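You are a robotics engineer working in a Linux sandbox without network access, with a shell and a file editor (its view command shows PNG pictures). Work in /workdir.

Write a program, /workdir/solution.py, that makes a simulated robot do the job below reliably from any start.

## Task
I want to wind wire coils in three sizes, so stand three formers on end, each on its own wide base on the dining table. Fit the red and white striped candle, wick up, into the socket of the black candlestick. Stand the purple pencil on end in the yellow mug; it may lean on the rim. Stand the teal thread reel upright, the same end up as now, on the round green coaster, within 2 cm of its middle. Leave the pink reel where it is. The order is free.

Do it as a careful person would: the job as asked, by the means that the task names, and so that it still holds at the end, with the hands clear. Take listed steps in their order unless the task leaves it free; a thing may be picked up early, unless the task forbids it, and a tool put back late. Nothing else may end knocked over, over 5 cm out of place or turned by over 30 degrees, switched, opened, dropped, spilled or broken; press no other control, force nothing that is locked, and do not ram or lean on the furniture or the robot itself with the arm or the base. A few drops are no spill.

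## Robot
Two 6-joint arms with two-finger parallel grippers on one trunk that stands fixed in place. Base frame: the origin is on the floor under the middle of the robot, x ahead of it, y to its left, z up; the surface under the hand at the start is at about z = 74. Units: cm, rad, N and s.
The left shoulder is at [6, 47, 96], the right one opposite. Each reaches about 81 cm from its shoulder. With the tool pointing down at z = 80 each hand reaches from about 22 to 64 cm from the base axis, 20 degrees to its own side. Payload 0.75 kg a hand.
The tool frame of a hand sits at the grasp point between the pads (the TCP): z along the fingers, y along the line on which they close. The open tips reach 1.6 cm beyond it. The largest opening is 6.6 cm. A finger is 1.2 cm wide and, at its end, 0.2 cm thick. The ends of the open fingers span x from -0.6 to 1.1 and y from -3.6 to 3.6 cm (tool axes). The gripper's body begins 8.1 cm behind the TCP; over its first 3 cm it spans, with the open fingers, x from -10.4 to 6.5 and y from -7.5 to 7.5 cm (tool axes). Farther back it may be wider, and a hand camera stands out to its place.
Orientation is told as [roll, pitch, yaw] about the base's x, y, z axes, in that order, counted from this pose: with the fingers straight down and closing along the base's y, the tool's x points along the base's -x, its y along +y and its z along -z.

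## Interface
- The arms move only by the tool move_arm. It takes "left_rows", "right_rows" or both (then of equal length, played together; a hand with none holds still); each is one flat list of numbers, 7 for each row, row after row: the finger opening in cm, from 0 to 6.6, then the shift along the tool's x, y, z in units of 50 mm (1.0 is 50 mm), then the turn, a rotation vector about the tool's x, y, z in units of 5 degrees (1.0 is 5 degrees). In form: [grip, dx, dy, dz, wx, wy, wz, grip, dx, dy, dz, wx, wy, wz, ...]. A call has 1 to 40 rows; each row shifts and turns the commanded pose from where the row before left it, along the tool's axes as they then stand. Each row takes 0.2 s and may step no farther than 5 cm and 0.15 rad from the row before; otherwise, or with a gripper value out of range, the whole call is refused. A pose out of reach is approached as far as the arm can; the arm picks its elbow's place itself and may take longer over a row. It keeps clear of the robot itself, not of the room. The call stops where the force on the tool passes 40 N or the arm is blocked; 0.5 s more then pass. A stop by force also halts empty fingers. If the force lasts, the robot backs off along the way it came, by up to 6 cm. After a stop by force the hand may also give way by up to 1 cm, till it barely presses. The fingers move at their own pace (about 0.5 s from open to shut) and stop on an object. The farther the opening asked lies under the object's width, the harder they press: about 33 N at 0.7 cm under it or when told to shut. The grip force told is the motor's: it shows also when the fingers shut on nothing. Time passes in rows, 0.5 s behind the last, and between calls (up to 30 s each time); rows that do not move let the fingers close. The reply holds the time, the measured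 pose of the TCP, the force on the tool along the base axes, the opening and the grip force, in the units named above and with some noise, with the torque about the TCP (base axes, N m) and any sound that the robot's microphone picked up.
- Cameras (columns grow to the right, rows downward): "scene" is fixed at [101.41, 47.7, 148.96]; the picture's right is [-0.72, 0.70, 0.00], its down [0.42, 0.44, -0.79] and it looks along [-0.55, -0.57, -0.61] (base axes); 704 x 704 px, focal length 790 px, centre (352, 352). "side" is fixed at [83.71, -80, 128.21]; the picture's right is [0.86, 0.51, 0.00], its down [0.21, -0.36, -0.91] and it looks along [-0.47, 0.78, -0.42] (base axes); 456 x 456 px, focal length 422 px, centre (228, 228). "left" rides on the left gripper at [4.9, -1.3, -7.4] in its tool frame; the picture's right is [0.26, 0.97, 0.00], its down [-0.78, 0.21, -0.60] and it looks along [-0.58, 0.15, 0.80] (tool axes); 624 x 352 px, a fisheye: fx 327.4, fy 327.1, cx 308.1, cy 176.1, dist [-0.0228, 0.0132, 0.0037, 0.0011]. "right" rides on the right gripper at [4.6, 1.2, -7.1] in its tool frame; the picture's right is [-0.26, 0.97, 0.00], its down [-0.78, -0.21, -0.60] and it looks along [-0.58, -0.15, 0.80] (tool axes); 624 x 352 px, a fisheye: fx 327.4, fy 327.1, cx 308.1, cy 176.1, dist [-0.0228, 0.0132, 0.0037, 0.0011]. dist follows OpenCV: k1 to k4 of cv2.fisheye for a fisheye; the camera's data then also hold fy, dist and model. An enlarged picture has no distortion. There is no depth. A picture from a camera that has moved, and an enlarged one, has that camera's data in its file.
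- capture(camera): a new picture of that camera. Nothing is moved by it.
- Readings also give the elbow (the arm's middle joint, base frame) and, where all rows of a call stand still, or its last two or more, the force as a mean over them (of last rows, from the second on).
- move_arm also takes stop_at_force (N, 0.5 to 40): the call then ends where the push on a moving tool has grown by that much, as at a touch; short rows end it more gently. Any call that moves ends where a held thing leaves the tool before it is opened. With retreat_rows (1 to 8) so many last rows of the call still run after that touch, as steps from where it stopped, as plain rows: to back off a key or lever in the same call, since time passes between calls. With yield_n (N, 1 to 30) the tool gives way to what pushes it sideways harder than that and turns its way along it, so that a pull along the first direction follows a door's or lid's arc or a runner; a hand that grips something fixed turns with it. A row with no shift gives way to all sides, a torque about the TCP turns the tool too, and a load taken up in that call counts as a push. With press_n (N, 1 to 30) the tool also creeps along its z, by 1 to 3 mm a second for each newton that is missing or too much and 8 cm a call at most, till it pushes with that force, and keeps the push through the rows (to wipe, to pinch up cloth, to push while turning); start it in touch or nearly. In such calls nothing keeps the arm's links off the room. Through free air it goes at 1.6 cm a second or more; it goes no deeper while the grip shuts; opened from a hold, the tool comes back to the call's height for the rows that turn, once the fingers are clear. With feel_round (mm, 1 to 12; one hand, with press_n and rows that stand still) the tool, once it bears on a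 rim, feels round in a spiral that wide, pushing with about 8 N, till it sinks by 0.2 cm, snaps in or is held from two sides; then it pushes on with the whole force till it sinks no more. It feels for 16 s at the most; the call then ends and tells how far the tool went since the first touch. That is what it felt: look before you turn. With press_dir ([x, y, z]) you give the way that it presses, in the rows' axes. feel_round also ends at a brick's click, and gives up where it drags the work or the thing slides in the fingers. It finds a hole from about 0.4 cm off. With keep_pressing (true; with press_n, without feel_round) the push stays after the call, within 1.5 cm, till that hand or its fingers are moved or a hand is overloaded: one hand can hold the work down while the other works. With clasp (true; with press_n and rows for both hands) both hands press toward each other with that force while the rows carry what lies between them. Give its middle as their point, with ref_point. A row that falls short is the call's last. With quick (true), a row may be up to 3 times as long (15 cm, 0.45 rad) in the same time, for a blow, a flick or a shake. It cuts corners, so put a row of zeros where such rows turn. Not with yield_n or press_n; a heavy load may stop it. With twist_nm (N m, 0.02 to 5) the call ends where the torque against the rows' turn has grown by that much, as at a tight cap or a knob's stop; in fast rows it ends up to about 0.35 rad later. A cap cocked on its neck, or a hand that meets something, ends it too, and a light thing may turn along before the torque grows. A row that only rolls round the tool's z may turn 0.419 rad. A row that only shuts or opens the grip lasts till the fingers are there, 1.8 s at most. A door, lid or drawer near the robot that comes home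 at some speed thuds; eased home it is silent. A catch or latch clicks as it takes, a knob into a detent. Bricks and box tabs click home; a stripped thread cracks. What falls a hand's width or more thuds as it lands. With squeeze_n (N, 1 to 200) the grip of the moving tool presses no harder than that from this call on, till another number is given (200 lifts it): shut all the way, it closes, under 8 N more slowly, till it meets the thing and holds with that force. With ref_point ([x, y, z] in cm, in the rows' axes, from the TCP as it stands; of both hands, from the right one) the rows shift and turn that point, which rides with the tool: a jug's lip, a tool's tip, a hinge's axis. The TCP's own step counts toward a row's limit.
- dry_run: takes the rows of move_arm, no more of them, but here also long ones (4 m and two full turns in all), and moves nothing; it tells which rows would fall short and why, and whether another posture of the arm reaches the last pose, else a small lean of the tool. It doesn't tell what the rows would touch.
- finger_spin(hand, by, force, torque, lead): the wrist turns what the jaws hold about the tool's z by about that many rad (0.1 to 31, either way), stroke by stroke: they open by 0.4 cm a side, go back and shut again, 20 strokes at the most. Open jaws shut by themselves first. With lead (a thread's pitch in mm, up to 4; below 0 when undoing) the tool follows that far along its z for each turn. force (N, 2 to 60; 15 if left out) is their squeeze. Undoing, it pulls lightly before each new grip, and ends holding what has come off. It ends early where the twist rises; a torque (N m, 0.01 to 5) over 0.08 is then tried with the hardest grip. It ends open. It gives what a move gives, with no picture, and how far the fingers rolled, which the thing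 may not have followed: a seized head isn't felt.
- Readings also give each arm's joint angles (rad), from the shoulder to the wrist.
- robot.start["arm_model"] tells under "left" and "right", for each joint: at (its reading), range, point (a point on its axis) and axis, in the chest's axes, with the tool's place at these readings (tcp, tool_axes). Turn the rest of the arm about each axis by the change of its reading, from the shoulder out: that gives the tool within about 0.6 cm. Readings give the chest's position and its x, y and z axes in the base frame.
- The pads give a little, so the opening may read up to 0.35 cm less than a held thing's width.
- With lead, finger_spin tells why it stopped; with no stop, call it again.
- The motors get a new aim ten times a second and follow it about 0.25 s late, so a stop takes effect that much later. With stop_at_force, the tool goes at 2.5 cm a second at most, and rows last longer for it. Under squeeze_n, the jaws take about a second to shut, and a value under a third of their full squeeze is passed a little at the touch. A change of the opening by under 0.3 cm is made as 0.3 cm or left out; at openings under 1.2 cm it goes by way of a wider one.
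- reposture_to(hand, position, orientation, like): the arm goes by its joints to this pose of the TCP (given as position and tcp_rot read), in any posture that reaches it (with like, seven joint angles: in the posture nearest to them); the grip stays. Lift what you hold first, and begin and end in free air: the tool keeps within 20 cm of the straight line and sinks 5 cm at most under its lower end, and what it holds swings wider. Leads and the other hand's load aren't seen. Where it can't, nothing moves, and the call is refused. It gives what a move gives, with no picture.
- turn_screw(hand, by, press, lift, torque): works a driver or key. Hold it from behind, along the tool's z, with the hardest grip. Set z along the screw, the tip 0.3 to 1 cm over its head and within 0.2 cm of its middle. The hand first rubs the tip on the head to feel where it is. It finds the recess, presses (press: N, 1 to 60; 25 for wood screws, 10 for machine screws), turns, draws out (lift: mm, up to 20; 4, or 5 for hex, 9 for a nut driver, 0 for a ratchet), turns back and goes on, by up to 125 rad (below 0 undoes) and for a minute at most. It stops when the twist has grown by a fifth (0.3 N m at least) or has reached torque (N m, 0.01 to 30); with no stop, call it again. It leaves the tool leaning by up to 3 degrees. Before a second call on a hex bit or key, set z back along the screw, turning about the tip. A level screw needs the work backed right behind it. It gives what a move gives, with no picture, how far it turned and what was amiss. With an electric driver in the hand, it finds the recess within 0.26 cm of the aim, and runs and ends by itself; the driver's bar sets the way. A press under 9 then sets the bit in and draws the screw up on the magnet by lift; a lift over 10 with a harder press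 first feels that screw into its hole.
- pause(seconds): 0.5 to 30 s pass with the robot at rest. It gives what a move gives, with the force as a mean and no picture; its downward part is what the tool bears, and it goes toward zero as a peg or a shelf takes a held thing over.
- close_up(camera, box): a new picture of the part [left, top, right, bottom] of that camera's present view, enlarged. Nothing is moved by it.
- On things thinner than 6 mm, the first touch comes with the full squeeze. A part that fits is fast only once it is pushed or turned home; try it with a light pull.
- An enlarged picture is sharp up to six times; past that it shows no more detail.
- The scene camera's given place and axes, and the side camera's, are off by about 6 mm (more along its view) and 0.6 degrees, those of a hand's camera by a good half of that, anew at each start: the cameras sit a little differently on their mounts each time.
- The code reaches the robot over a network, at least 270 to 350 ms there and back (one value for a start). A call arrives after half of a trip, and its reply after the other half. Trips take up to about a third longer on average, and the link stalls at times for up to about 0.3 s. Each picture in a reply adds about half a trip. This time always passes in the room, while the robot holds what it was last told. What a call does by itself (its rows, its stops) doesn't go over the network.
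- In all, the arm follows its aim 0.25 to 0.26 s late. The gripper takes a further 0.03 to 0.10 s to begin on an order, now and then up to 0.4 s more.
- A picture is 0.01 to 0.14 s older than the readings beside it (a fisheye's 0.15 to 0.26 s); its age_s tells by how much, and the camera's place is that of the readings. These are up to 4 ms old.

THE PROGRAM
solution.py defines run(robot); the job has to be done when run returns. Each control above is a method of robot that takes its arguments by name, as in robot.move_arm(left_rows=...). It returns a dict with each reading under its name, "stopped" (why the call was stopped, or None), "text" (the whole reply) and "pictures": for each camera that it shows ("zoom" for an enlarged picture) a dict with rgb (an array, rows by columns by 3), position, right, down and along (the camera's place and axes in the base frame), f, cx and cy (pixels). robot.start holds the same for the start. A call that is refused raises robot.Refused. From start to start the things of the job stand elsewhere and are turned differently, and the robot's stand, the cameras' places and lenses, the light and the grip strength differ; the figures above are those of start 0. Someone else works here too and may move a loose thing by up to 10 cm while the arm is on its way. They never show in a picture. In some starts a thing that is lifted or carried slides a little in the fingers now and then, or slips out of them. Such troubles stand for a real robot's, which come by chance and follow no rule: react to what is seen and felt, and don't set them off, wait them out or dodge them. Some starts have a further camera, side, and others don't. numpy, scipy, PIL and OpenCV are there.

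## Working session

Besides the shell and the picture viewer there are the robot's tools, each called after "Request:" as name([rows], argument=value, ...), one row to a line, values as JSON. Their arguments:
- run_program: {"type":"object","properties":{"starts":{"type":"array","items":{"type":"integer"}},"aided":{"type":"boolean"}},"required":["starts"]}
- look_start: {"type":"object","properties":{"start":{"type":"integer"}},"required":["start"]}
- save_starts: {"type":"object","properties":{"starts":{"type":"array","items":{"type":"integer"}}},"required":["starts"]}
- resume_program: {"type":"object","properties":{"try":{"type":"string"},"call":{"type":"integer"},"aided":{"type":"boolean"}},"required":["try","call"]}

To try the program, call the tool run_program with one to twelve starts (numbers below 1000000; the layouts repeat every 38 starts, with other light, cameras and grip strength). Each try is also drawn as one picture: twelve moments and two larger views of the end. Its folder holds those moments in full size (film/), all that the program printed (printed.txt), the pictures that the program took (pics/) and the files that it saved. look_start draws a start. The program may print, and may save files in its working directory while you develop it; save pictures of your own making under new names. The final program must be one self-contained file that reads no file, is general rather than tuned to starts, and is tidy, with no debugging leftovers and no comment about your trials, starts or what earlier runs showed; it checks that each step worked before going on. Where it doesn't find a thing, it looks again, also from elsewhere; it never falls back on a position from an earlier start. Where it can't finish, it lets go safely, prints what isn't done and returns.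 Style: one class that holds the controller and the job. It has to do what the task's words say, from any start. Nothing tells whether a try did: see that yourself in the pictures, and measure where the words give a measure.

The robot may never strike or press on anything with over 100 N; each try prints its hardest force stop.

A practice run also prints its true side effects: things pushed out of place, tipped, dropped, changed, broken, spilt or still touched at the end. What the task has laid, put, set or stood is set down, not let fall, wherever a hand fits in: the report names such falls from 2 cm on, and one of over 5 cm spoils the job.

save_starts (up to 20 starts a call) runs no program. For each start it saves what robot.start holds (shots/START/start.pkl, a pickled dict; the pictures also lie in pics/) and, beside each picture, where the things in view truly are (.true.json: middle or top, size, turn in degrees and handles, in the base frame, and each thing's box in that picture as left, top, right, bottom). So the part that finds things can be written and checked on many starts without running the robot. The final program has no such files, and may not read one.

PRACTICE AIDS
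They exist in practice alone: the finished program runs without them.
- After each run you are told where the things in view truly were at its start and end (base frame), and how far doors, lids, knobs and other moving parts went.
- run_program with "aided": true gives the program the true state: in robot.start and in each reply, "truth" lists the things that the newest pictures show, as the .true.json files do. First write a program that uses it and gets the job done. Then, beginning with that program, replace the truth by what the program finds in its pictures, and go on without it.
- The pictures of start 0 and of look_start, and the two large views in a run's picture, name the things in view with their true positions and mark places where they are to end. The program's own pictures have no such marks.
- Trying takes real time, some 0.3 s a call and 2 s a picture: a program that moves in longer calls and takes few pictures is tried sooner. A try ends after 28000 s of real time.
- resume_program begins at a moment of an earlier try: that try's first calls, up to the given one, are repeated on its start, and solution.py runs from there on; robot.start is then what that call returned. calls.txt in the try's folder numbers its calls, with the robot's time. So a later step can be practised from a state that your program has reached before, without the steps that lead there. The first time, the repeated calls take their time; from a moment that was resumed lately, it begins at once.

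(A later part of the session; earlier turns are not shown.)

```bash
cd /workdir; cat src/f_grasp.py; cat src/h_job.py src/x_run.py
```

```text
def approach_opening(thing):
    return 2 * thing.shape.radius + (1.5 if thing.name in RODS else 2.0)


def grasps_of(thing):
    """Ways to pinch a thing: the tool frames, and how much each is to be avoided."""
    shape, upright = thing.shape, thing.axis[2] > 0.7
    bearing = np.arctan2(thing.axis[1], thing.axis[0])
    heights = {'candle': [17.5], 'pencil': [3.2, 12.5]}.get(thing.name, [2.7 if upright else 2.3])
    yaw, roll, pitch, h = np.array(list(product(
        circle(24) if upright else [bearing, bearing + np.pi],
        [0] if upright else np.linspace(-0.3, 0.3, 7), np.linspace(-1, 1, 11), heights))).T
    slope = 0 if upright else -np.arcsin(thing.axis[2]) * np.cos(yaw - bearing)
    level = rotation(np.outer(roll, AHEAD)) @ rotation(np.outer(pitch, LEFT)) @ FINGERS_DOWN
    turns = rotation(np.outer(yaw, UP)) @ rotation(np.outer(slope, LEFT)) @ level
    # The fingers go as deep as the lowest corner of their tips allows over the table.
    lowest = TIP * level[:, 2, 2] - np.abs(level[:, 2, :2]) @ [0.5, approach_opening(thing) / 2]
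    room = (h if upright else shape.radius) - min(0.25 * shape.radius, 0.2)
    depth = np.maximum((lowest + room) / level[:, 2, 2], 0.4)
    cost = 0.6 * pitch ** 2 + 12 * roll ** 2 + 3 * np.maximum(depth - 0.9, 0) ** 2
    return (frame(turns, along(thing, h) - depth[:, None] * turns[:, :, 2]),
            cost + BARRED * (depth > TIP))


def end_frame(held):
    """The tool frame as seen from the lower end of a held thing, whose axis is then z."""
    ends = along(held, [0, held.shape.length])
    if held.name == 'pencil':
        ends = ends[np.argsort(-length(ends))]
    up = unit(ends[1] - ends[0])
    across = unit(LEFT - up[1] * up)
    turn = np.array([np.cross(across, up), across, up])
    return frame(turn, -turn @ ends[0])


def seats_in(holder, job):
    """Frames for the lower end of a thing that is set into its holder, from all sides."""
    turns = (rotation(np.outer(circle(36), UP))[:, None]
             @ rotation(np.outer(np.unique([-job.lean, job.lean]), LEFT))).reshape(-1, 3, 3)
    aside = (job.rim - job.floor) / 2 * turns[:, :, 2] * [1, 1, 0]
    return frame(turns, along(holder, job.floor) - aside)


def guesses_in(holder, name):
    """Poses in which a thing comes to rest in its holder."""
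    floor = along(holder, JOBS[name].floor)
    if name != 'pencil':
        return [thing_on(name, floor, UP)]
    leaning = [thing_on(name, floor - 2.2 * way, UP + 0.6 * way) for way in heading(circle(6))]
    return leaning + [thing_on(name, along(one, one.shape.length), -one.axis) for one in leaning]


def bulk_of(thing):
    """Cylinders (both ends, radius) that cover a thing; a mug's handle may be on any side."""
    parts = {'candlestick': [(0, 1.6, 4.5), (0, 22.2, 1.8)], 'mug': [(0, 9.3, 4.1), (2, 8, 7)]}
    return [(*along(thing, [low, high]), radius) for low, high, radius
            in parts.get(thing.name, [(0, thing.shape.length, thing.shape.radius)])]


def crowding(gap, wanted):
    return 3 * np.maximum(1 - gap / wanted, 0) ** 2


def damped(misfit):
    """Weigh a misfit down by how large its first row is, so that a false one does no harm."""
    return misfit / np.sqrt(1 + misfit[0] @ misfit[0] / 12)


def unknowns(expected, spread):
    """Values for the adjustment to find."""
    return Record(x=np.array(expected, float), expected=np.array(expected, float), spread=spread)


    # ------------------------------------------------------------------------ the job

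    def seats(self, name):
        return seats_in(self.thing(JOBS[name].holder), JOBS[name])

    def spare_seats(self, name):
        """Frames for putting a thing down on the table, somewhere between the other things."""
        shape, count = SHAPES[name], 80
        spots = (self.rng.dirichlet(np.full(len(self.stays) - 1, 0.5), count)
                 @ [other.centre for other in self.others(name)])
        spots[:, 2] = self.level + rest_height(shape, name not in RODS) + 0.1
        turns = rotation(np.outer(circle(count), UP)) @ rotation((name in RODS) * np.pi / 2 * LEFT)
        turns[::2] = turns[::2] @ rotation(np.pi * UP)
        return frame(turns, spots - shape.centre * turns[:, :, 2])

    def in_place(self, name):
        """Whether a thing was last seen standing in or on its holder."""
        job = JOBS[name]
        if {name, job.holder} & self.missing or self.stays[name].hand:
            return False
        thing = self.thing(name)
        ends = along(thing, [0, thing.shape.length]) - along(self.thing(job.holder), job.floor)
        if name == 'pencil':
            return abs(thing.axis[2]) > 0.7 and length(ends[ends[:, 2].argmin()]) < 4.5
        return thing.axis[2] > 0.98 and length(ends[0]) < 1.5

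    def require(self, names):
        lost = sorted(self.missing & set(names))
        if lost:
            raise RuntimeError(f'the {" and the ".join(lost)} could not be seen')

    def pick(self, name):
        """Grasp a thing so that it can go to its holder, or failing that to a better place."""
        grasp = (self.plan_grasp(self.thing(name), self.seats(name))
                 or self.plan_grasp(self.thing(name), self.spare_seats(name)))
        if grasp is None:
            raise RuntimeError(f'no hand can take the {name}')
        hand, opening = grasp.hand, approach_opening(self.thing(name))
        self.park(other_hand(hand))
        self.opening[hand] = OPEN
        self.travel(hand, self.posture(hand, shifted(grasp.tool, grasp.way)))
        self.missing.add(name)
        self.track([self.capture(camera) for camera in (*self.fixed, hand)], list(self.stays))
        self.require([name])
        tool = grasps_of(self.thing(name))[0][grasp.index]
        cost = self.line_cost(hand, tool[None], grasp.way, opening=opening, touch=('table', name))
        if np.abs(self.posture(hand, tool) - self.posture(hand, grasp.tool)).max() > 0.1 or cost > BARRED:
            raise RuntimeError(f'things have moved around the {name}')
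        self.opening[hand], self.way_out = opening, (hand, shifted(tool, grasp.way))
        self.reach(hand, shifted(tool, 0.45 * grasp.way))
        self.reach(hand, shifted(tool, 0.12 * grasp.way))
        self.reach(hand, tool, within=0.1)
        self.grip(hand, 0)
        if abs(self.width[hand] + 0.15 - 2 * SHAPES[name].radius) > 0.4:
            self.grip(hand, opening)
            raise RuntimeError(f'the fingers did not close on the {name}')
        self.begin_stay(self.thing(name), 0.5, 0.1, hand)
        self.reach(hand, shifted(tool, 0.15 * grasp.way + 0.5 * UP))
        self.back_out()

    def place(self, name):
        """Carry a held thing over its holder, lower it in under watch and let go."""
        hand, job = self.stays[name].hand, JOBS[name]
        depth, load = job.rim - job.floor, self.load(hand)
        hovers = self.posture(hand, shifted(self.seats(name) @ end_frame(load), (depth + HOVER) * UP))
        costs = (self.seat_costs(hand, load, self.seats(name))
                 + 0.1 * length(hovers - self.joints[hand]))
        if costs.min() >= BARRED:
            return self.put_aside(name)
        index = costs.argmin()
        self.travel(hand, hovers[index])
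        self.way_out = hand, self.arm(hand).tool
        for _ in range(9):
            self.watch(name)
            seat, end = self.seats(name)[index], end_frame(self.load(hand))
            now = self.arm(hand).tool @ np.linalg.inv(end)
            aside, height = length((now - seat)[:2, 3]), (now - seat)[2, 3]
            askew = length((now - seat)[:3, 2])
            if aside > 5 or askew > 0.4:
                raise RuntimeError(f'the {name} or the {job.holder} has shifted')
            if height < 0.4 and aside < job.aside + 0.3 and askew < job.askew + 0.08:
                return self.release(name)
            lined_up = aside < job.aside and askew < job.askew and height < depth + 2.5
            tip = np.linalg.inv(end)[:3, 3]
            if lined_up or height < depth - 0.8:
                self.reach(hand, shifted(seat @ end, 0.05 * UP))
                continue
            if height < depth + 0.4:
                self.reach(hand, shifted(self.arm(hand).tool, (depth + 3 - height) * UP))
            if height < depth + 0.4 or height > depth + 2.5:
                self.reach(hand, shifted(seat @ end, (depth + 2.2) * UP))
            self.reach(hand, shifted(seat @ end, (depth + 1) * UP), job.aside / 2, tip)
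        raise RuntimeError(f'the {name} did not go into place')

    def watch(self, name):
        """Measure anew how a held thing sits in the fingers, and where its holder is."""
        hand, names = self.stays[name].hand, [name, JOBS[name].holder]
        self.begin_stay(self.thing(name), 0.7, 0.1, hand)
        self.missing.update(names)
        self.track([*self.close_ups(names), self.capture(hand)], names)
        self.require(names)

    def put_aside(self, name):
        """Put a held thing down on the table, if possible where it can be taken to its holder."""
        hand = self.stays[name].hand
        load = self.load(hand)
        tools = self.spare_seats(name) @ end_frame(load)
        costs = self.line_cost(hand, tools, HOVER * UP, opening=approach_opening(load), touch=['table'])
        free = [tools[index] for index in np.argsort(costs)[:12] if costs[index] < BARRED]
        if not free:
            raise RuntimeError(f'there is no room to put the {name} down')
        tool = next((tool for tool in free
                     if self.plan_grasp(carried(tool, load), self.seats(name))), free[0])
        self.travel(hand, self.posture(hand, shifted(tool, HOVER * UP)))
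        self.way_out = hand, self.arm(hand).tool
        self.reach(hand, shifted(tool, UP))
        self.reach(hand, tool, within=0.3)
        self.release(name)

    def release(self, name):
        """Open the fingers and draw them back along themselves."""
        hand, thing = self.stays[name].hand, self.thing(name)
        self.begin_stay(thing, 1, 0.3 if name == 'pencil' else 0.06)
        self.grip(hand, approach_opening(thing) + 2 * abs(thing.axis[2]) * (name in RODS))
        tool = self.arm(hand).tool
        self.way_out = hand, shifted(tool, -6 * tool[:3, 2] + UP)
        self.back_out()

    def back_out(self):
        """Leave the neighbourhood of a thing by the way noted for it."""
        if self.way_out:
            (hand, tool), self.way_out = self.way_out, None
            self.reach(hand, tool)

    def step(self, name):
        """Bring one thing to its place from whatever state it is in."""
        self.back_out()
        names = [name, JOBS[name].holder]
        self.survey(names)
        for hand in SHOULDERS:
            self.calibrate(hand)
        self.require(names)
        if self.in_place(name):
            return True
        if not self.stays[name].hand:
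            self.pick(name)
        self.place(name)
        return False

    def attempt(self, action, *arguments):
        try:
            return action(*arguments)
        except (RuntimeError, self.robot.Refused) as trouble:
            print(f'Trouble: {trouble}.')
            return False

    def run(self):
        for name in JOBS:
            for _ in range(4):
                if self.attempt(self.step, name):
                    break
            self.attempt(self.back_out)
            if name in self.stays and self.stays[name].hand:
                self.attempt(self.put_aside, name)
        for hand in SHOULDERS:
            self.attempt(self.park, hand)
        self.attempt(self.survey, list(JOBS))
        undone = [name for name in JOBS if not self.in_place(name)]
        print(f'Not in place: {", ".join(undone)}.' if undone else 'All three stand in place.')


def run(robot):
    Job(robot).run()
```

```bash
cd /workdir; cat src/g_class.py
```

```text
class Job:
    """Finds the things, drives the arms and does the job."""

    def __init__(self, robot):
        self.robot = robot
        self.rng = np.random.default_rng(0)
        start = robot.start
        self.fixed = {camera: view_of(picture)
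                      for camera, picture in start['pictures'].items() if camera not in SHOULDERS}
        self.joints = {hand: joints_for(hand, read_tool(start, hand)) for hand in SHOULDERS}
        self.lead = {hand: np.zeros(6) for hand in SHOULDERS}
        self.opening = {hand: OPEN for hand in SHOULDERS}
        self.width = dict(self.opening)
        self.mounts = {hand: [] for hand in SHOULDERS}
        self.errors = {camera: unknowns(np.zeros(6), CAMERA_ERRORS) for camera in self.fixed}
        self.errors.update({hand: unknowns(np.zeros(15), ARM_ERRORS) for hand in SHOULDERS})
        self.table = unknowns([TABLE], 1.0)
        self.stays = {}
        self.shots = []
        self.missing = set(SHAPES)
        self.way_out = None

    # ------------------------------------------------------------------------ what is where

    @property
    def level(self):
        return self.table.x[..., 0]

    def arm(self, hand, joints=None):
        return arm_at(hand, self.joints[hand] if joints is None else joints, self.errors[hand].x)

    def posture(self, hand, tool):
        return joints_for(hand, tool, self.errors[hand].x)

    def pose_of(self, stay, joints):
        thing = thing_at(stay.name, stay.x[..., :3], stay.x[..., 3:])
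        return carried(self.arm(stay.hand, joints[stay.hand]).tool, thing) if stay.hand else thing

    def thing(self, name):
        return self.pose_of(self.stays[name], self.joints)

    def others(self, name):
        return [self.thing(other) for other in self.stays if other != name]

    def load(self, hand):
        """What a hand holds, in its tool axes, or None."""
        return next((thing_at(stay.name, stay.x[:3], stay.x[3:])
                     for stay in self.stays.values() if stay.hand == hand), None)

    def begin_stay(self, thing, shift, turn, hand=None, facing_known=True):
        """Note that a thing is now about here, in a hand or not, and stays so until it is moved."""
        floor = None
        if hand:
            thing = carried(np.linalg.inv(self.arm(hand).tool), thing)
        elif thing.name not in RODS or abs(thing.axis[2]) < 0.5:
            floor = 0.0
            if thing.name == 'teal reel' and 'coaster' in self.stays:
                coaster = self.thing('coaster')
                if length((thing.centre - coaster.centre)[:2]) < coaster.shape.radius:
                    floor = coaster.shape.length
        pinch = thing.centre + (UP - thing.centre) @ thing.axis * thing.axis
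        self.stays[thing.name] = Record(
            **vars(unknowns([*thing.centre, *thing.axis], np.repeat([shift, turn], 3))),
            name=thing.name, hand=hand, floor=floor, pinch=pinch * [1, 0, 1], sighted=False,
            facing=self.stays[thing.name].facing if facing_known else 0.0)

    def correction(self, shot):
        """The move that takes a shot's camera from its given place to its true one."""
        errors = self.errors[shot.camera].x
        turn = rotation(errors[..., -3:])
        if shot.camera in self.fixed:
            eye = self.fixed[shot.camera].eye
            return frame(turn, eye + errors[..., :3] - turn @ eye)
        hand, joints = shot.camera, shot.joints[shot.camera]
        mount = np.median(self.mounts[hand] or [np.zeros(3)], axis=0)
        return (self.arm(hand, joints).tool @ frame(turn, mount)
                @ np.linalg.inv(arm_at(hand, joints).tool))

    def misfits(self, stays):
        """How far the stays are from their sightings, and from resting or being pinched."""
        for shot in self.shots:
            back = np.linalg.inv(self.correction(shot))
            for sighting in shot.sightings:
                thing, seen = carried(back, self.pose_of(sighting.stay, shot.joints)), sighting.seen
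                sense = np.sign(thing.axis[0] @ seen.axis)
                misfit = (np.hstack([thing.centre - seen.centre, sense * thing.axis - seen.axis])
                          @ sighting.weight)
                sighting.misfit = length(misfit[0])
                yield damped(misfit)
        for stay in stays:
            centre, axis = stay.x[:, :3], unit(stay.x[:, 3:])
            if stay.hand:
                yield damped(np.hstack([np.cross(stay.pinch - centre, axis) / 0.15,
                                        axis[:, 1:2] / 0.015]))
            elif stay.floor is not None:
                upright = stay.expected[5] > 0.7
                height = self.level + stay.floor + rest_height(SHAPES[stay.name], upright)
                yield damped(np.column_stack([(centre[:, 2] - height) / 0.04,
                                              (axis[:, :2] if upright else axis[:, 2]) / 0.002]))

    def adjust(self):
        """Fit all unknowns to all sightings, by Gauss-Newton steps."""
        stays = list({id(sighting.stay): sighting.stay
                      for shot in self.shots for sighting in shot.sightings}.values())
        blocks = [self.table, *self.errors.values(), *stays]
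        x = np.concatenate([block.x for block in blocks])
        cuts = np.cumsum([len(block.x) for block in blocks])[:-1]

        def assign(values):
            for block, part in zip(blocks, np.split(values, cuts, axis=-1)):
                block.x = part

        for _ in range(8):
            assign(x + 1e-5 * np.eye(len(x) + 1, len(x), -1))
            misfit = np.hstack([*((block.x - block.expected) / block.spread for block in blocks),
                                *self.misfits(stays)])
            slopes = (misfit[1:] - misfit[0]) / 1e-5
            step = np.linalg.solve(slopes @ slopes.T, slopes @ misfit[0])
            x = x - step
            if length(step @ slopes) < 0.3:
                break
        assign(x)

    # ------------------------------------------------------------------------ looking

    def shot(self, camera, picture):
        return Record(camera=camera, view=view_of(picture), joints=dict(self.joints), sightings=[])

    def capture(self, camera):
        return self.shot(camera, self.robot.capture(camera=camera)['pictures'][camera])

    def enlarge(self, camera, middle, half):
        size = self.fixed[camera].size
        half = min(half, size.min() / 2)
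        middle = np.clip(middle, half, size - half)
        box = [float(edge) for edge in (*(middle - half), *(middle + half))]
        return self.shot(camera, self.robot.close_up(camera=camera, box=box)['pictures']['zoom'])

    def close_ups(self, names):
        """An enlarged shot of these things from each fixed camera that has them in view."""
        things = [self.thing(name) for name in names]
        points = np.array([end + way * (thing.shape.radius + 1.5) for thing in things
                           for end in along(thing, [0, thing.shape.length])
                           for way in (*np.eye(3), *-np.eye(3))])
        shots = []
        for camera, view in self.fixed.items():
            pixels = project(view, points)
            if in_picture(view, pixels).any():
                low, high = np.clip([pixels.min(0), pixels.max(0)], 0, view.size)
                shots.append(self.enlarge(camera, (low + high) / 2, max(*(high - low) / 2, 60)))
        return shots

    def calibrating_shots(self, hand):
        return [shot for shot in self.shots if shot.camera == hand and len(shot.sightings) > 1]

    def doubt(self, camera):
        """By what angle a camera's aim may still be off."""
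        if camera in self.fixed:
            return 0.01
        return max(0.015, 0.1 * 0.6 ** len(self.calibrating_shots(camera)))

    def track(self, shots, names):
        """Sight known things where they are expected, and adjust. Gives the names sighted."""
        news = {}
        for shot in shots:
            correction, doubt = self.correction(shot), self.doubt(shot.camera)
            view, back = corrected(shot.view, correction), np.linalg.inv(correction)
            for stay in [self.stays[name] for name in names if name in self.stays]:
                guess, others = self.pose_of(stay, shot.joints), self.others(stay.name)
                if not in_picture(view, project(view, along(guess, guess.shape.h))).any():
                    continue
                shift, turn = (0.2, 0.01) if stay.sighted else stay.spread[2:4]
                sighting = measure(view, guess, shift + doubt * length(guess.centre - view.eye),
                                   turn + doubt, others, self.rng)
                if sighting is None:
                    continue
                blur = np.eye(6) + np.repeat([0.03, 0.002], 3)[:, None] ** 2 * sighting.information
                values, vectors = np.linalg.eigh(sighting.information @ np.linalg.inv(blur))
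                sighting.weight = np.kron(np.eye(2), back[:3, :3]) @ vectors * np.abs(values) ** 0.5
                sighting.seen, sighting.stay = carried(back, sighting.thing), stay
                sighting.sure = sighting.support > 0.5 and doubt < 0.02
                if stay.name in RODS and stay.floor is not None:
                    stay.facing += facing(view, sighting.thing)
                if not shot.sightings:
                    self.shots.append(shot)
                shot.sightings.append(sighting)
                news.setdefault(stay.name, []).append(sighting)
        self.adjust()
        for name, sightings in news.items():
            self.accept(self.stays[name], sightings)
        self.missing -= set(news)
        return set(news)

    def accept(self, stay, sightings):
        """Turn a stay end for end, or begin a new one, where fresh sightings call for it."""
        if stay.facing < 0:
            stay.x[3:] *= -1
            stay.expected[3:] *= -1
            stay.facing *= -1
        best = max(sightings, key=lambda sighting: sighting.support)
        if stay.sighted and best.sure and best.misfit > 8:
            sense = np.sign(best.thing.axis @ self.thing(stay.name).axis)
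            self.begin_stay(thing_at(stay.name, best.thing.centre, sense * best.thing.axis),
                            3, 0.2, stay.hand)
            for sighting in sightings:
                sighting.stay = self.stays[stay.name]
            self.adjust()
        self.stays[stay.name].sighted = True

    def search(self, shots, name):
        """Look for a thing in its holder and all over the table; begin a stay where it is."""
        best, others = None, self.others(name)
        for shot in shots:
            view = corrected(shot.view, self.correction(shot))
            guesses = list(guesses_on_table(view, name, self.level))
            if name in JOBS and JOBS[name].holder in self.stays:
                guesses += guesses_in(self.thing(JOBS[name].holder), name)
            for guess in guesses:
                shift = 2.5 if name in RODS else 0.5 + 0.4 * guess.shape.radius
                turn = 0.02 if guess.axis[2] > 0.99 else 0.12 + 0.15 * abs(guess.axis[2])
                sighting = measure(view, guess, shift, turn, others, self.rng)
                if sighting is None:
                    continue
                ray = sighting.thing.centre - view.eye
                stretch = (guess.centre - view.eye)[2] / ray[2]
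                score = (sighting.support * min(1, 0.4 + 1.2 * sighting.shown)
                         - 2 * abs(stretch - 1) - abs(sighting.thing.axis[2] - guess.axis[2]))
                if score > (best.score + 0.03 if best else 0.35):
                    best = Record(score=score, thing=thing_at(name, view.eye + stretch * ray,
                                                              sighting.thing.axis))
                if score > 0.7:
                    break
        if best:
            self.begin_stay(best.thing, 1.5, 0.1, facing_known=False)
            self.track(shots, [name])

    def examine(self, shots, names):
        """Track these things in the shots, and search them for those that are missing."""
        self.track(shots, names)
        for name in SHAPES:
            if name in self.missing:
                self.search(shots, name)

    def further_looks(self):
        """Shots for finding what is missing, each set from elsewhere than the last."""
        for name in sorted(self.missing & set(self.stays)):
            yield self.close_ups([name])
        yield [self.capture(hand) for hand in SHOULDERS]
        for hand in SHOULDERS:
            self.park(hand)
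        yield [self.capture(camera) for camera in self.fixed]
        for camera, view in self.fixed.items():
            for middle in product((0.3, 0.7), repeat=2):
                yield [self.enlarge(camera, middle * view.size, 0.3 * view.size.min())]
        for (x, y), hand in product(((30, 10), (55, 10), (55, 45), (30, 60)), SHOULDERS):
            if not self.load(hand):
                self.look_at(hand, np.array([x, y * np.sign(SHOULDERS[hand][1]), self.level]))
                yield [self.capture(hand)]
                self.park(hand)

    def survey(self, needed, shots=None):
        """Find out anew where all loose things are; go on looking until the needed ones show."""
        held = {name for name, stay in self.stays.items() if stay.hand}
        self.missing = set(SHAPES) - held
        self.examine(shots or [self.capture(camera) for camera in self.fixed], sorted(self.missing))
        looks = self.further_looks()
        while self.missing & set(needed) and (shots := next(looks, None)) is not None:
            self.examine(shots, sorted(self.missing))

    def look_at(self, hand, target):
        """Aim a hand's camera at a point, in a posture unlike those that it has looked from."""
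        bearing, slant, roll, distance = self.rng.uniform(
            [0, 2.2, 0, 30], [2 * np.pi, 3.1, 2 * np.pi, 45], (1500, 4)).T
        aim = rotation(np.outer(bearing, UP)) @ rotation(np.outer(slant, LEFT))
        turns = aim @ rotation(np.outer(roll, UP)) @ rotation(0.52 * LEFT)
        postures = self.posture(hand, frame(turns, target - (distance - 8)[:, None] * aim[:, :, 2]))
        postures = postures[np.argsort(strain(postures))[:300]]
        cost = (strain(postures) + 10 * crowding(self.clearance(hand, postures), 8)
                + 0.25 * np.abs(postures - self.joints[hand]).max(1))
        for shot in self.calibrating_shots(hand):
            cost += np.exp(-(((postures - shot.joints[hand]) / [0.3, 0.3, 0.4, 0.7, 0.5, 1]) ** 2)).sum(1)
        self.travel(hand, postures[cost.argmin()])

    def calibrate(self, hand):
        """Find an arm's errors and its camera's seat by looking at the things from five sides."""
        for _ in range(10):
            if len(self.calibrating_shots(hand)) >= 5 and len(self.mounts[hand]) >= 3:
                return
            centres = np.array([self.thing(name).centre for name in self.stays])
            self.look_at(hand, centres.mean(0) + 0.15 * (SHOULDERS[hand] - centres.mean(0)) * [0, 1, 0])
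            shot = self.capture(hand)
            mount = find_fingers(corrected(shot.view, np.linalg.inv(
                arm_at(hand, self.joints[hand]).tool)), self.rng)
            if mount is not None:
                self.mounts[hand].append(mount)
            self.examine([shot], list(self.stays))
        raise RuntimeError(f'the {hand} arm could not be calibrated')

    # ------------------------------------------------------------------------ planning

    def clearance(self, hand, postures, opening=None, load=None, touch=()):
        """The least gap between an arm, with its load, and anything else.

        Fingers and load may touch what is named in touch.
        """
        load = load or self.load(hand)
        balls = hand_balls(opening or self.width[hand])
        if load:
            spine = along(load, np.linspace(0, load.shape.length, int(load.shape.length / 2) + 1))
            balls = np.vstack([balls, np.insert(spine, 3, load.shape.radius, axis=1)])
        arm = self.arm(hand, postures[..., None, :])
        forearm = arm.elbow + np.linspace(0, 1, 6)[:, None] * (arm.wrist - arm.elbow)
        points = np.concatenate([forearm, placed(arm.tool, balls[:, :3])], axis=-2)
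        radii = np.r_[np.full(6, 5.0), balls[:, 3]]
        body = 6 + len(BODY_BALLS)
        other = self.arm(other_hand(hand))
        robot = [(other.shoulder, other.elbow, 7), (other.elbow, other.wrist, 5),
                 (*placed(other.tool, np.outer([-HAND - 5, TIP], UP)), 11),
                 *((shoulder - 13 * UP, shoulder + 5 * UP, 10) for shoulder in SHOULDERS.values())]
        gaps = [('table', points[..., 2] - self.level),
                ('robot', length(points - np.clip(points, *SHELF))),
                *(('robot', cylinder_gap(points, *part)) for part in robot),
                *((thing.name, cylinder_gap(points, *part))
                  for thing in self.others(load and load.name) for part in bulk_of(thing))]
        least = [(gap - radii)[..., :body if name in touch else None].min(-1) for name, gap in gaps]
        for link in ((arm.shoulder, arm.elbow, 5), (arm.elbow, forearm[..., 4:5, :], 2)):
            least.append((cylinder_gap(points, *link) - radii)[..., 6:].min(-1) + 3)
        return np.min(least, axis=0)

    def line_cost(self, hand, tools, way, **contact):
        """The cost of moving the tool straight between each frame and that frame shifted by way."""
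        line = shifted(tools[..., None, :, :], np.linspace(0, 1, 4)[:, None] * way[..., None, :])
        postures = self.posture(hand, line)
        jump = np.abs(np.diff(postures, axis=-2)).max((-2, -1))
        cost = strain(postures).max(-1) + BARRED * (jump > 0.5)
        open_ = cost < BARRED
        gap = self.clearance(hand, postures[open_], **contact).min(-1)
        cost[open_] += crowding(gap, 2.5) + BARRED * (gap < 0)
        return cost

    def seat_costs(self, hand, load, seats):
        """The cost of lowering a load onto each seat and of drawing the open hand back."""
        job, tools = JOBS[load.name], seats @ end_frame(load)
        return self.line_cost(hand, tools, (job.rim - job.floor + HOVER) * UP, load=load,
                              opening=OPEN, touch=('table', job.holder))

    def plan_grasp(self, thing, seats):
        """The best grasp from which the thing can be set onto one of the seats, or None."""
        best = Record(cost=BARRED)
        tools, dislike = grasps_of(thing)
        contact = dict(opening=approach_opening(thing), touch=('table', thing.name))
        backwards = -tools[:, :3, 2]
        upwards = unit(UP - tools[:, :3, 1] * tools[:, 2:3, 1])
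        for hand in SHOULDERS:
            ways = APPROACH * np.array([unit(upwards + 0.5 * backwards), backwards])
            costs = self.line_cost(hand, tools, ways, **contact) + dislike + [[0], [0.1]]
            for index in np.argsort(costs.min(0)):
                cost, way = costs[:, index].min(), ways[costs[:, index].argmin(), index]
                if cost >= best.cost:
                    break
                load = carried(np.linalg.inv(tools[index]), thing)
                cost += self.seat_costs(hand, load, seats).min()
                if cost < best.cost:
                    best = Record(cost=cost, hand=hand, index=index, way=way, tool=tools[index])
        return best if best.cost < BARRED else None

    def route(self, hand, goal):
        """Postures that lead to the goal by two points on the way, well clear of everything."""
        ends = np.array([self.joints[hand], goal])
        least = min(self.clearance(hand, ends).min() - 0.3, 0.3)

        def paths(trials, count):
            offsets = np.zeros((len(trials), 4, 6))
            offsets[:, 1:3] = 0.35 * trials[:, 1:].reshape(-1, 2, 6) * [1, 1, 1, 2, 1.5, 2]
            offsets[:, 1:3, 1] -= 0.3 * np.abs(trials[:, :1])
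            corners = ends[0] + np.outer([0, 0.15, 0.85, 1], ends[1] - ends[0]) + offsets
            corners[:, 1:3] = np.clip(corners[:, 1:3], LOWEST + 0.05, HIGHEST)
            legs = np.linspace(corners[:, :-1], corners[:, 1:], count, endpoint=False, axis=2)
            return np.concatenate([legs.reshape(len(trials), -1, 6), corners[:, -1:]], axis=1)

        def score(trials):
            postures = paths(trials, 8)
            gaps = self.clearance(hand, postures)
            steps = (length(np.diff(self.arm(hand, postures).tool[..., :3, 3], axis=1)) / 30
                     + length(np.diff(postures, axis=1)) / 2)
            near = crowding(np.minimum(gaps[:, 1:], gaps[:, :-1]), 6)
            return -(steps * (1 + 2 * near)).sum(1) - 20 * np.maximum(least - gaps.min(1), 0)

        direct = paths(np.zeros((1, 13)), 30)[0]
        if self.clearance(hand, direct).min() > 5:
            return direct
        for size in (0.5, 0.9, 1.4):
            stages = [(size, 60), (size / 2, 40), (size / 4, 40), (size / 8, 30)]
            path = paths(climb(score, 13, stages, self.rng)[None], 30)[0]
            if self.clearance(hand, path).min() >= least:
                return path
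        raise RuntimeError(f'the {hand} arm has no free way')

    # ------------------------------------------------------------------------ moving

    def play(self, hand, aims):
        """Send the arm through these aims for its joints, one to a row, from the first on."""
        tools = arm_at(hand, aims).tool
        steps = np.linalg.inv(tools[:-1]) @ tools[1:]
        rows = np.column_stack([np.full(len(steps), self.opening[hand]), steps[:, :3, 3] / 5,
                                Rotation.from_matrix(steps[:, :3, :3]).as_rotvec(degrees=True) / 5])
        for part in np.array_split(rows, -(-len(rows) // 40)):
            reply = self.robot.move_arm(**{f'{hand}_rows': part.ravel().tolist()})
            self.joints = {side: joints_for(side, read_tool(reply, side)) for side in SHOULDERS}
            self.width[hand], load = reply[f'{hand}_width'], self.load(hand)
            if reply['stopped']:
                self.lead[hand] = np.zeros(6)
            if load and self.width[hand] < 0.6 * load.shape.radius:
                self.begin_stay(self.thing(load.name), 3, 0.3)
                raise RuntimeError(f'the {load.name} has slipped out of the fingers')
            if reply['stopped']:
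                raise RuntimeError(f'the {hand} arm was stopped: {reply["stopped"]}')

    def follow(self, hand, path, pace=1.0):
        """Move along closely spaced postures, gently at both ends, leading each joint's friction."""
        tools = arm_at(hand, path).tool
        turns = Rotation.from_matrix(tools[:, :3, :3])
        effort = np.maximum(length(np.diff(tools[:, :3, 3], axis=0)) / 2.8,
                            (turns[:-1].inv() * turns[1:]).magnitude() / 0.1) / pace
        progress = np.r_[0, np.cumsum(effort + 1e-9)]
        rows = np.arange(int(progress[-1] + 3.5))
        speed = np.minimum(np.minimum((rows + 1) / 3, (len(rows) - rows) / 4), 1)
        stations = np.r_[0, np.cumsum(speed)] * progress[-1] / speed.sum()
        postures = np.column_stack([np.interp(stations, progress, joint) for joint in path.T])
        aims, turning_point = [postures[0] + self.lead[hand]], postures[0]
        for posture in postures[1:]:
            change = posture - turning_point
            moving = (np.abs(change) > 0.0006) | (change * self.lead[hand] > 0)
            self.lead[hand] = np.where(moving, SLACK * np.sign(change), self.lead[hand])
            turning_point = np.where(moving, posture, turning_point)
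            aims.append(posture + self.lead[hand])
        self.play(hand, np.array([*aims, aims[-1]]))

    def travel(self, hand, goal):
        if np.abs(goal - self.joints[hand]).max() > 0.03:
            self.follow(hand, self.route(hand, goal))

    def park(self, hand):
        if not self.load(hand):
            self.opening[hand] = OPEN
            self.travel(hand, PARKED)

    def reach(self, hand, tool, within=np.inf, point=np.zeros(3)):
        """Move the tool straight to a frame; correct until a point of it is within that distance."""
        for _ in range(4):
            before, now = self.joints[hand], self.arm(hand).tool
            shares = np.linspace(0, 1, 12)[:, None]
            turn = Rotation.from_matrix(tool[:3, :3] @ now[:3, :3].T).as_rotvec()
            path = self.posture(hand, frame(rotation(shares * turn) @ now[:3, :3],
                                            now[:3, 3] + shares * (tool - now)[:3, 3]))
            if np.any(np.abs(np.diff(path, axis=0)) > 0.25) or path[-1, 2] < 0.1:
                raise RuntimeError(f'the {hand} arm cannot get there in a straight line')
            self.follow(hand, path, 0.35)
            asked, made = path[-1] - before, self.joints[hand] - before
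            stuck = (np.abs(asked) > 0.001) & (np.abs(made) < 0.3 * np.abs(asked))
            self.lead[hand] = np.where(stuck, 0.7, 1) * self.lead[hand]
            if length(placed(self.arm(hand).tool, point) - placed(tool, point)) < within:
                return

    def grip(self, hand, opening):
        self.opening[hand] = opening
        self.play(hand, np.tile(self.joints[hand], (4, 1)))
```

```bash
cd /workdir; cat solution.py; echo ------; cat dev/vis.py; echo ------; cat dev/ed.py; echo -----; cat dev/u1.py; echo ----; cat dev/u2.py; echo ----; cat dev/p1.py; echo ---; cat dev/f2.py; ls runs/005_start7 runs/005_start7/pics | head -60
```

```text
import numpy as np, pickle, time
from scipy.spatial.transform import Rotation as Rot
R0=np.diag([-1.,1,-1])
L1,L2,L3=30.594,30.0,19.97
SH={'left':np.array([6.,47,96]),'right':np.array([6.,-47,96])}
def Rz(a): return Rot.from_rotvec([0,0,a]).as_matrix()
def Ry(a): return Rot.from_rotvec([0,a,0]).as_matrix()
def Rx(a): return Rot.from_rotvec([a,0,0]).as_matrix()
def fk(h,q):
    A=Rz(q[0])@Ry(q[1]); B=A@Ry(q[2]); R=B@Rz(q[3])@Ry(q[4])@Rz(q[5])
    return SH[h]+L1*A[:,2]+L2*B[:,2]+L3*R[:,2],R
def ik(h,p,R):
    w=p-L3*R[:,2]-SH[h]; r=np.hypot(w[0],w[1]); d=np.linalg.norm(w)
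    c=(d*d-L1*L1-L2*L2)/(2*L1*L2)
    if abs(c)>1: return None
    q3=np.arccos(c); q1=np.arctan2(w[1],w[0])
    q2=np.arctan2(r,w[2])-np.arctan2(L2*np.sin(q3),L1+L2*c)
    M=(Rz(q1)@Ry(q2+q3)).T@R
    return np.array([q1,q2,q3,np.arctan2(M[1,2],M[0,2]),np.arccos(np.clip(M[2,2],-1,1)),np.arctan2(M[2,1],-M[2,0])])
def pose(r,h): return np.array(r[h+'_position']),Rot.from_euler('xyz',r[h+'_tcp_rot']).as_matrix()@R0
def proj(p,X):
    d=np.asarray(X)-p['position']
    z=d@p['along']
    return np.array([p['cx']+p['f']*(d@p['right'])/z,p['cy']+p['f']*(d@p['down'])/z])
class X:
    def __init__(s,robot):
        s.robot=robot; s.LOG=[('start',{},robot.start,None)]
        s.cmd={h:pose(robot.start,h) for h in SH}; s.r=robot.start
    def call(s,name,**k):
        r=getattr(s.robot,name)(**k)
        if 'left_position' in r: s.r=r
        if r['stopped']: print('STOPPED',r['stopped'])
        s.LOG.append((name,k,r,dict(s.cmd))); return r
    def play(s,h,poses,grip=6.6,**k):
        for i in range(0,len(poses),40):
            rows=[]
            for p,R in poses[i:i+40]:
                p0,Rr=s.cmd[h]
                rows+=[grip,*(Rr.T@(p-p0)/5),*(Rot.from_matrix(Rr.T@R).as_rotvec()/np.radians(5))]
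                s.cmd[h]=(p,R)
            r=s.call('move_arm',**{h+'_rows':[float(v) for v in rows]},**k)
        return r
    def joint(s,h,q,grip=6.6,still=1):
        q0=ik(h,*s.cmd[h]); n=int(np.ceil(max(np.abs(q-q0).sum()/0.14,np.abs(q-q0)[:3].sum()/0.05)))+1
        return s.play(h,[fk(h,q0+(q-q0)*t) for t in np.linspace(0,1,n+1)[1:]]+[fk(h,q)]*still,grip)
    def zoom(s,cam,P,size):
        p=s.robot.start['pictures'][cam]; u=proj(p,P); hh=size*p['f']/((P-p['position'])@p['along'])/2
        W=p['rgb'].shape[0]; u=np.clip(u,hh,W-hh)
        return s.call('close_up',camera=cam,box=[float(u[0]-hh),float(u[1]-hh),float(u[0]+hh),float(u[1]+hh)])
    def save(s): pickle.dump(s.LOG,open('log.pkl','wb'))
def run(robot):
    x=X(robot)
    T={}
    for t in robot.start['truth']:
        if t['name']=='mug' and 'top' not in t: continue
        T.setdefault(t['name'],np.array(t.get('centre',t.get('top'))))
    s=T['left candlestick socket']; c=T['striped candle']
    for cam in ('scene','side'):
        for P,size in [(s,15),(s-[0,0,8],15),(s-[0,0,17],16),(s-[0,0,9],30),(c,42),(c+[0,12,0],17),(c,17),(c-[0,12,0],17),(T['coaster'],16),(T['mug']+[0,0,4],18),(T['thread reel'],14),(T['coloured pencil'],20)]:
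            x.zoom(cam,P,size)
    if abs(s[0]-51.4)<0.2:
        h='right'
        x.joint('left',np.array([0.2,0.1,1.3,0,1.6,0]))
        p=np.array([45.,-32,92])
        for a in (0,45,90,135,-45):
            R=Rz(np.radians(a))@R0
            x.joint(h,ik(h,p,R))
            x.zoom('side',p+[0,0,10],36)
            if a in (0,): x.call('capture',camera='side')
    x.save()
------
import sys, time, pickle, json
sys.path.insert(0,'/workdir/dev')
import glob as _g
_src=''.join(open(_f).read() for _f in sorted(_g.glob('/workdir/src/[a-x]_*.py')))
open('/workdir/out/all.py','w').write(_src)
exec(compile(_src,'/workdir/out/all.py','exec'))
from truth import truth, start
np.set_printoptions(precision=2,suppress=True,linewidth=200)
rng=np.random.default_rng(0)
def true_things(T):
    out={}
    c=[t for t in T if t['name']=='striped candle'][0]; z=c['foot_top_z'][0]
    for t in T:
        n=t['name']; P=np.array(t.get('centre',t.get('top')),float); a=np.radians(t['yaw'])
        if n=='striped candle': ax=heading(a-np.pi/2); P[2]=z+1.05; out['candle']=thing_on('candle',P-18*ax,ax)
        elif n=='coloured pencil': ax=heading(a); P[2]=z+0.35; out['pencil']=thing_on('pencil',P-7.85*ax,ax)
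        else:
            P[2]=z
            if n=='left candlestick socket': k='candlestick'
            elif n=='mug' and 'top' in t: k='mug'
            elif n=='coaster': k=n
            elif n=='thread reel': k='pink reel' if t['yaw']==c['yaw'] else 'teal reel'
            else: continue
            out[k]=thing_on(k,P,UP)
    return out
def layout(s): return true_things(truth(s%38))
def draw(view,scale=1):
    im=cv2.resize(np.clip(view.rgb*220,0,255).astype('u1'),None,fx=scale,fy=scale,interpolation=cv2.INTER_LINEAR)
    for px,ag,fo in getattr(view,'dbg',[]):
        for u,a,f in zip((px+.5)*scale-.5,ag,fo):
            cv2.circle(im,(int(round(u[0])),int(round(u[1]))),1,(0,255,0) if a else (255,128,0) if f else (0,0,255),-1)
    return im
def sheet(ims,path,n=4,size=None):
    if size: ims=[cv2.resize(i,size,interpolation=cv2.INTER_AREA) for i in ims]
    ims=ims+[ims[0]*0]*(-len(ims)%n)
    cv2.imwrite(path,np.vstack([np.hstack(ims[i:i+n]) for i in range(0,len(ims),n)])[:,:,::-1])
------
def sub(f,a,b,n=1):
    p='/workdir/'+f; s=open(p).read()
    assert s.count(a)>=1,('missing',f,a[:60])
    assert n==0 or s.count(a)==n,('count',s.count(a),f,a[:60])
    open(p,'w').write(s.replace(a,b))
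def cut(f,a,b,new):
    p='/workdir/'+f; s=open(p).read(); i=s.index(a); j=s.index(b,i+1) if b else len(s)
    open(p,'w').write(s[:i]+new+s[j:])
-----
# first survey on the start pictures
from vis import *
from multiprocessing import Pool
def one(s):
    d=start(s); T=layout(s); t0=time.time()
    if len(sys.argv)>2: d['pictures'].pop('side')
    j=Job(Record(start=d))
    j.examine([j.shot(c,d['pictures'][c]) for c in j.fixed],[])
    o=f'{s:2d} {time.time()-t0:.1f}s miss {j.missing or ""} '
    E={n:j.thing(n).centre-T[n].centre for n in j.stays if n in T}; m=np.median(list(E.values()),0)
    for n in E:
        a=j.thing(n).axis@T[n].axis
        o+=f' {n[:2]}{n[-1]} {length(E[n]-m):.1f}'+('' if a>.998 else f' AXIS{a:.2f}')+(f'[{j.stays[n].facing:.1f}]' if n in RODS else '')
    return o+' | '+' / '.join(' '.join(f'{x.misfit:.0f}' for x in sh.sightings) for sh in j.shots)
if __name__=='__main__':
    with Pool(2) as p:
        for o in p.imap(one,eval(sys.argv[1])): print(o)
----
from vis import *
ims=[]
for s,cam,nm in eval(sys.argv[1]):
    v=view_of(start(s)['pictures'][cam]); T=layout(s)[nm]
    R=[measure(v,T,1.5,0.1 if nm in RODS else .02,[],rng) for _ in range(8)]
    print(s,nm,[None if m is None else f'{m.support:.2f}' for m in R])
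    u=project(v,T.centre).astype(int); h=int(max(30,SHAPES[nm].length*7))
    h=min(h,v.size[0]//2);u=np.clip(u,h,v.size-h); sl=np.s_[u[1]-h:u[1]+h,u[0]-h:u[0]+h]; s3=np.s_[3*(u[1]-h):3*(u[1]+h),3*(u[0]-h):3*(u[0]+h)]
    ims.append(cv2.resize(draw(v,3)[s3],(300,300)))
    ims.append(cv2.resize(np.dstack([colour_mask(v,SHAPES[nm].colour),colour_mask(v,'cream')*.5,colour_mask(v,'pale')*.5])[sl].__mul__(255).astype('u1'),(300,300),interpolation=0))
sheet(ims,'/workdir/out/a.png',4)
----
from vis import *
from multiprocessing import Pool
def setup(s,jit=0):
    d=start(s); j=Job(Record(start=d)); T=layout(s); r=np.random.default_rng(s+jit)
    j.table.x[0]=along(T['candlestick'],0)[2]
    for n,t in T.items(): j.begin_stay(t,1,.1,facing_known=False)
    j.joints={h:PARKED.copy() for h in SHOULDERS}
    return j
def one(s):
    j=setup(s); o=f'{s:2d}'
    for n,job in JOBS.items():
        if n not in j.stays or job.holder not in j.stays: continue
        t0=time.time(); g=j.plan_grasp(j.thing(n),j.seats(n))
        if g is None: o+=f' | {n} NONE'; continue
        R=g.tool[:3,:3]; load=carried(np.linalg.inv(g.tool),j.thing(n)); c=j.seat_costs(g.hand,load,j.seats(n)); t=j.seats(n)[c.argmin()]@end_frame(load)
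        o+=f' | {g.hand[0]} c{g.cost:.1f}/{c.min():.1f} tilt{np.degrees(np.arccos(-R[2,2])):3.0f} roll{np.degrees(np.arcsin(abs(R[2,1]))):3.0f} down{np.degrees(np.arcsin(-t[2,2])):3.0f} q{j.posture(g.hand,t)[2:].round(1)} {time.time()-t0:.1f}s'
    return o
if __name__=='__main__':
    with Pool(2) as p:
        for o in p.imap(one,eval(sys.argv[1])): print(o)
---
from vis import *
import kin0
COLOURS['dark']=((0,360),(0,1),(0,0.33))
def pts(E):
    share=np.linspace(0.1,0.9,12)[:,None]
    P=[];Tn=[]
    for sg in (1,-1):
        for a,b in E*[1,sg,1]:
            P.append(a+share*(b-a)); Tn.append(np.tile(sg*(b-a),(12,1)))
    return np.vstack(P),np.vstack(Tn)
E=np.array([[[-1.2,3.3,-1],[-.5,3.3,1.6]],[[-.5,3.3,1.6],[.55,3.3,1.6]],[[.55,3.4,1.6],[1.3,4.3,-1]]])
def toolview(d,h):
    v=view_of(d['pictures'][h],h); p,R=kin0.pose(d,h)
    v.position=R.T@(v.position-p); v.axes=v.axes@R; return v
def fit(v,E):
    P,Tn=pts(E); N=unit(np.cross(Tn,P-v.position))
    if N[18,1]>0: N=-N
    mask=colour_mask(v,'dark')
    best=np.zeros(3)
    for size in (.4,.15,.05):
        sh=np.vstack([best,best+size*rng.normal(size=(1500,3))])
        sc=sum((sample(mask,project(v,P-sh[:,None]-k*N))-sample(mask,project(v,P-sh[:,None]+k*N))).sum(1) for k in (.04,.15))
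        best=sh[sc.argmax()]
    u=project(v,P-best); n=unit(project(v,P-best+.01*N)-u)
    g=find_edges(v,mask,u,n,8,3)
    return best,u+g[:,None]*n
V=[toolview(start(s),h) for s in range(40) for h in('left','right')]
for it in range(3):
    F=[fit(v,E) for v in V]
    def mk(x): return np.array([[[x[0],x[3],-1],[x[1],x[3],x[2]]],[[x[1],x[3],x[2]],[x[4],x[3],x[2]]],[[x[4],x[3]+.1,x[2]],[x[5],x[6],-1]]])
    def res(x):
        P,Tn=pts(mk(x)); out=[(x[:8]-x0)/[.3,.3,.3,.001,.3,.3,.3,.3]]
        for v,f,sh in zip(V,F,x[8:].reshape(-1,6)):
            Q=(P-[0,0,1])@rotation(sh[3:]).T+[0,0,1]-sh[:3]
            u=project(v,Q); t=unit(project(v,Q+.01*Tn)-u); e=f[1]-u
            e=np.nan_to_num(e[:,0]*t[:,1]-e[:,1]*t[:,0])/.6; out+= [e/(1+e*e/4)**.4,sh/np.repeat([.3,.005],3)]
        return np.concatenate(out)
    x0=np.array([-1.0,-.4,1.6,3.3,.7,1.3,4.3,3.4])
    import scipy.sparse as sp
    S=sp.bmat([[np.eye(8),None],[np.ones((78*80,8)),sp.block_diag([np.ones((78,6))]*80)]])
    r=least_squares(res,np.r_[x0,np.ravel([np.r_[f[0],0,0,0] for f in F])],jac_sparsity=S,x_scale='jac',max_nfev=40,tr_options=dict(atol=1e-10,btol=1e-10))
    E=mk(r.x); sh=r.x[8:].reshape(-1,2,6)
    print(r.x[:8].round(3),'med px',np.median(np.abs(r.fun))*.6,'\nmean',sh.mean(0)[:,:3],'\nsd',sh.std(0)[:,:3],np.degrees(sh.std(0)[:,3:]),'found',np.sort([np.isfinite(f[1][:,0]).sum() for f in F])[:8])
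    print('true pos mean',np.array([v.position for v in V]).reshape(-1,2,3).mean(0)+sh.mean(0)[:,:3])

ims=[]
for v,f in list(zip(V,F))[:8]:
    im=cv2.resize((230*np.clip(v.rgb,0,1)**.6).astype('u1'),None,fx=2,fy=2)
    for u in f[1]:
        if np.isfinite(u[0]): cv2.circle(im,tuple(np.round((u+.5)*2-.5).astype(int).tolist()),1,(255,0,0),-1)
    ims.append(im[80:480,180:1060])
sheet(ims,'/workdir/out/a.png',2)
runs/005_start7:
calls.txt
film
film.png
log.pkl
pics
printed.txt
solution.py

runs/005_start7/pics:
000_left.json
000_left.png
000_right.json
000_right.png
000_scene.json
000_scene.png
000_side.json
000_side.png
001_zoom.json
001_zoom.png
002_zoom.json
002_zoom.png
003_zoom.json
003_zoom.png
004_zoom.json
004_zoom.png
005_zoom.json
005_zoom.png
006_zoom.json
006_zoom.png
007_zoom.json
007_zoom.png
008_zoom.json
008_zoom.png
009_zoom.json
009_zoom.png
010_zoom.json
010_zoom.png
012_zoom.json
012_zoom.png
013_zoom.json
013_zoom.png
014_zoom.json
014_zoom.png
015_zoom.json
015_zoom.png
016_zoom.json
016_zoom.png
017_zoom.json
017_zoom.png
018_zoom.json
018_zoom.png
019_zoom.json
019_zoom.png
020_zoom.json
020_zoom.png
022_zoom.json
022_zoom.png
023_zoom.json
023_zoom.png
```

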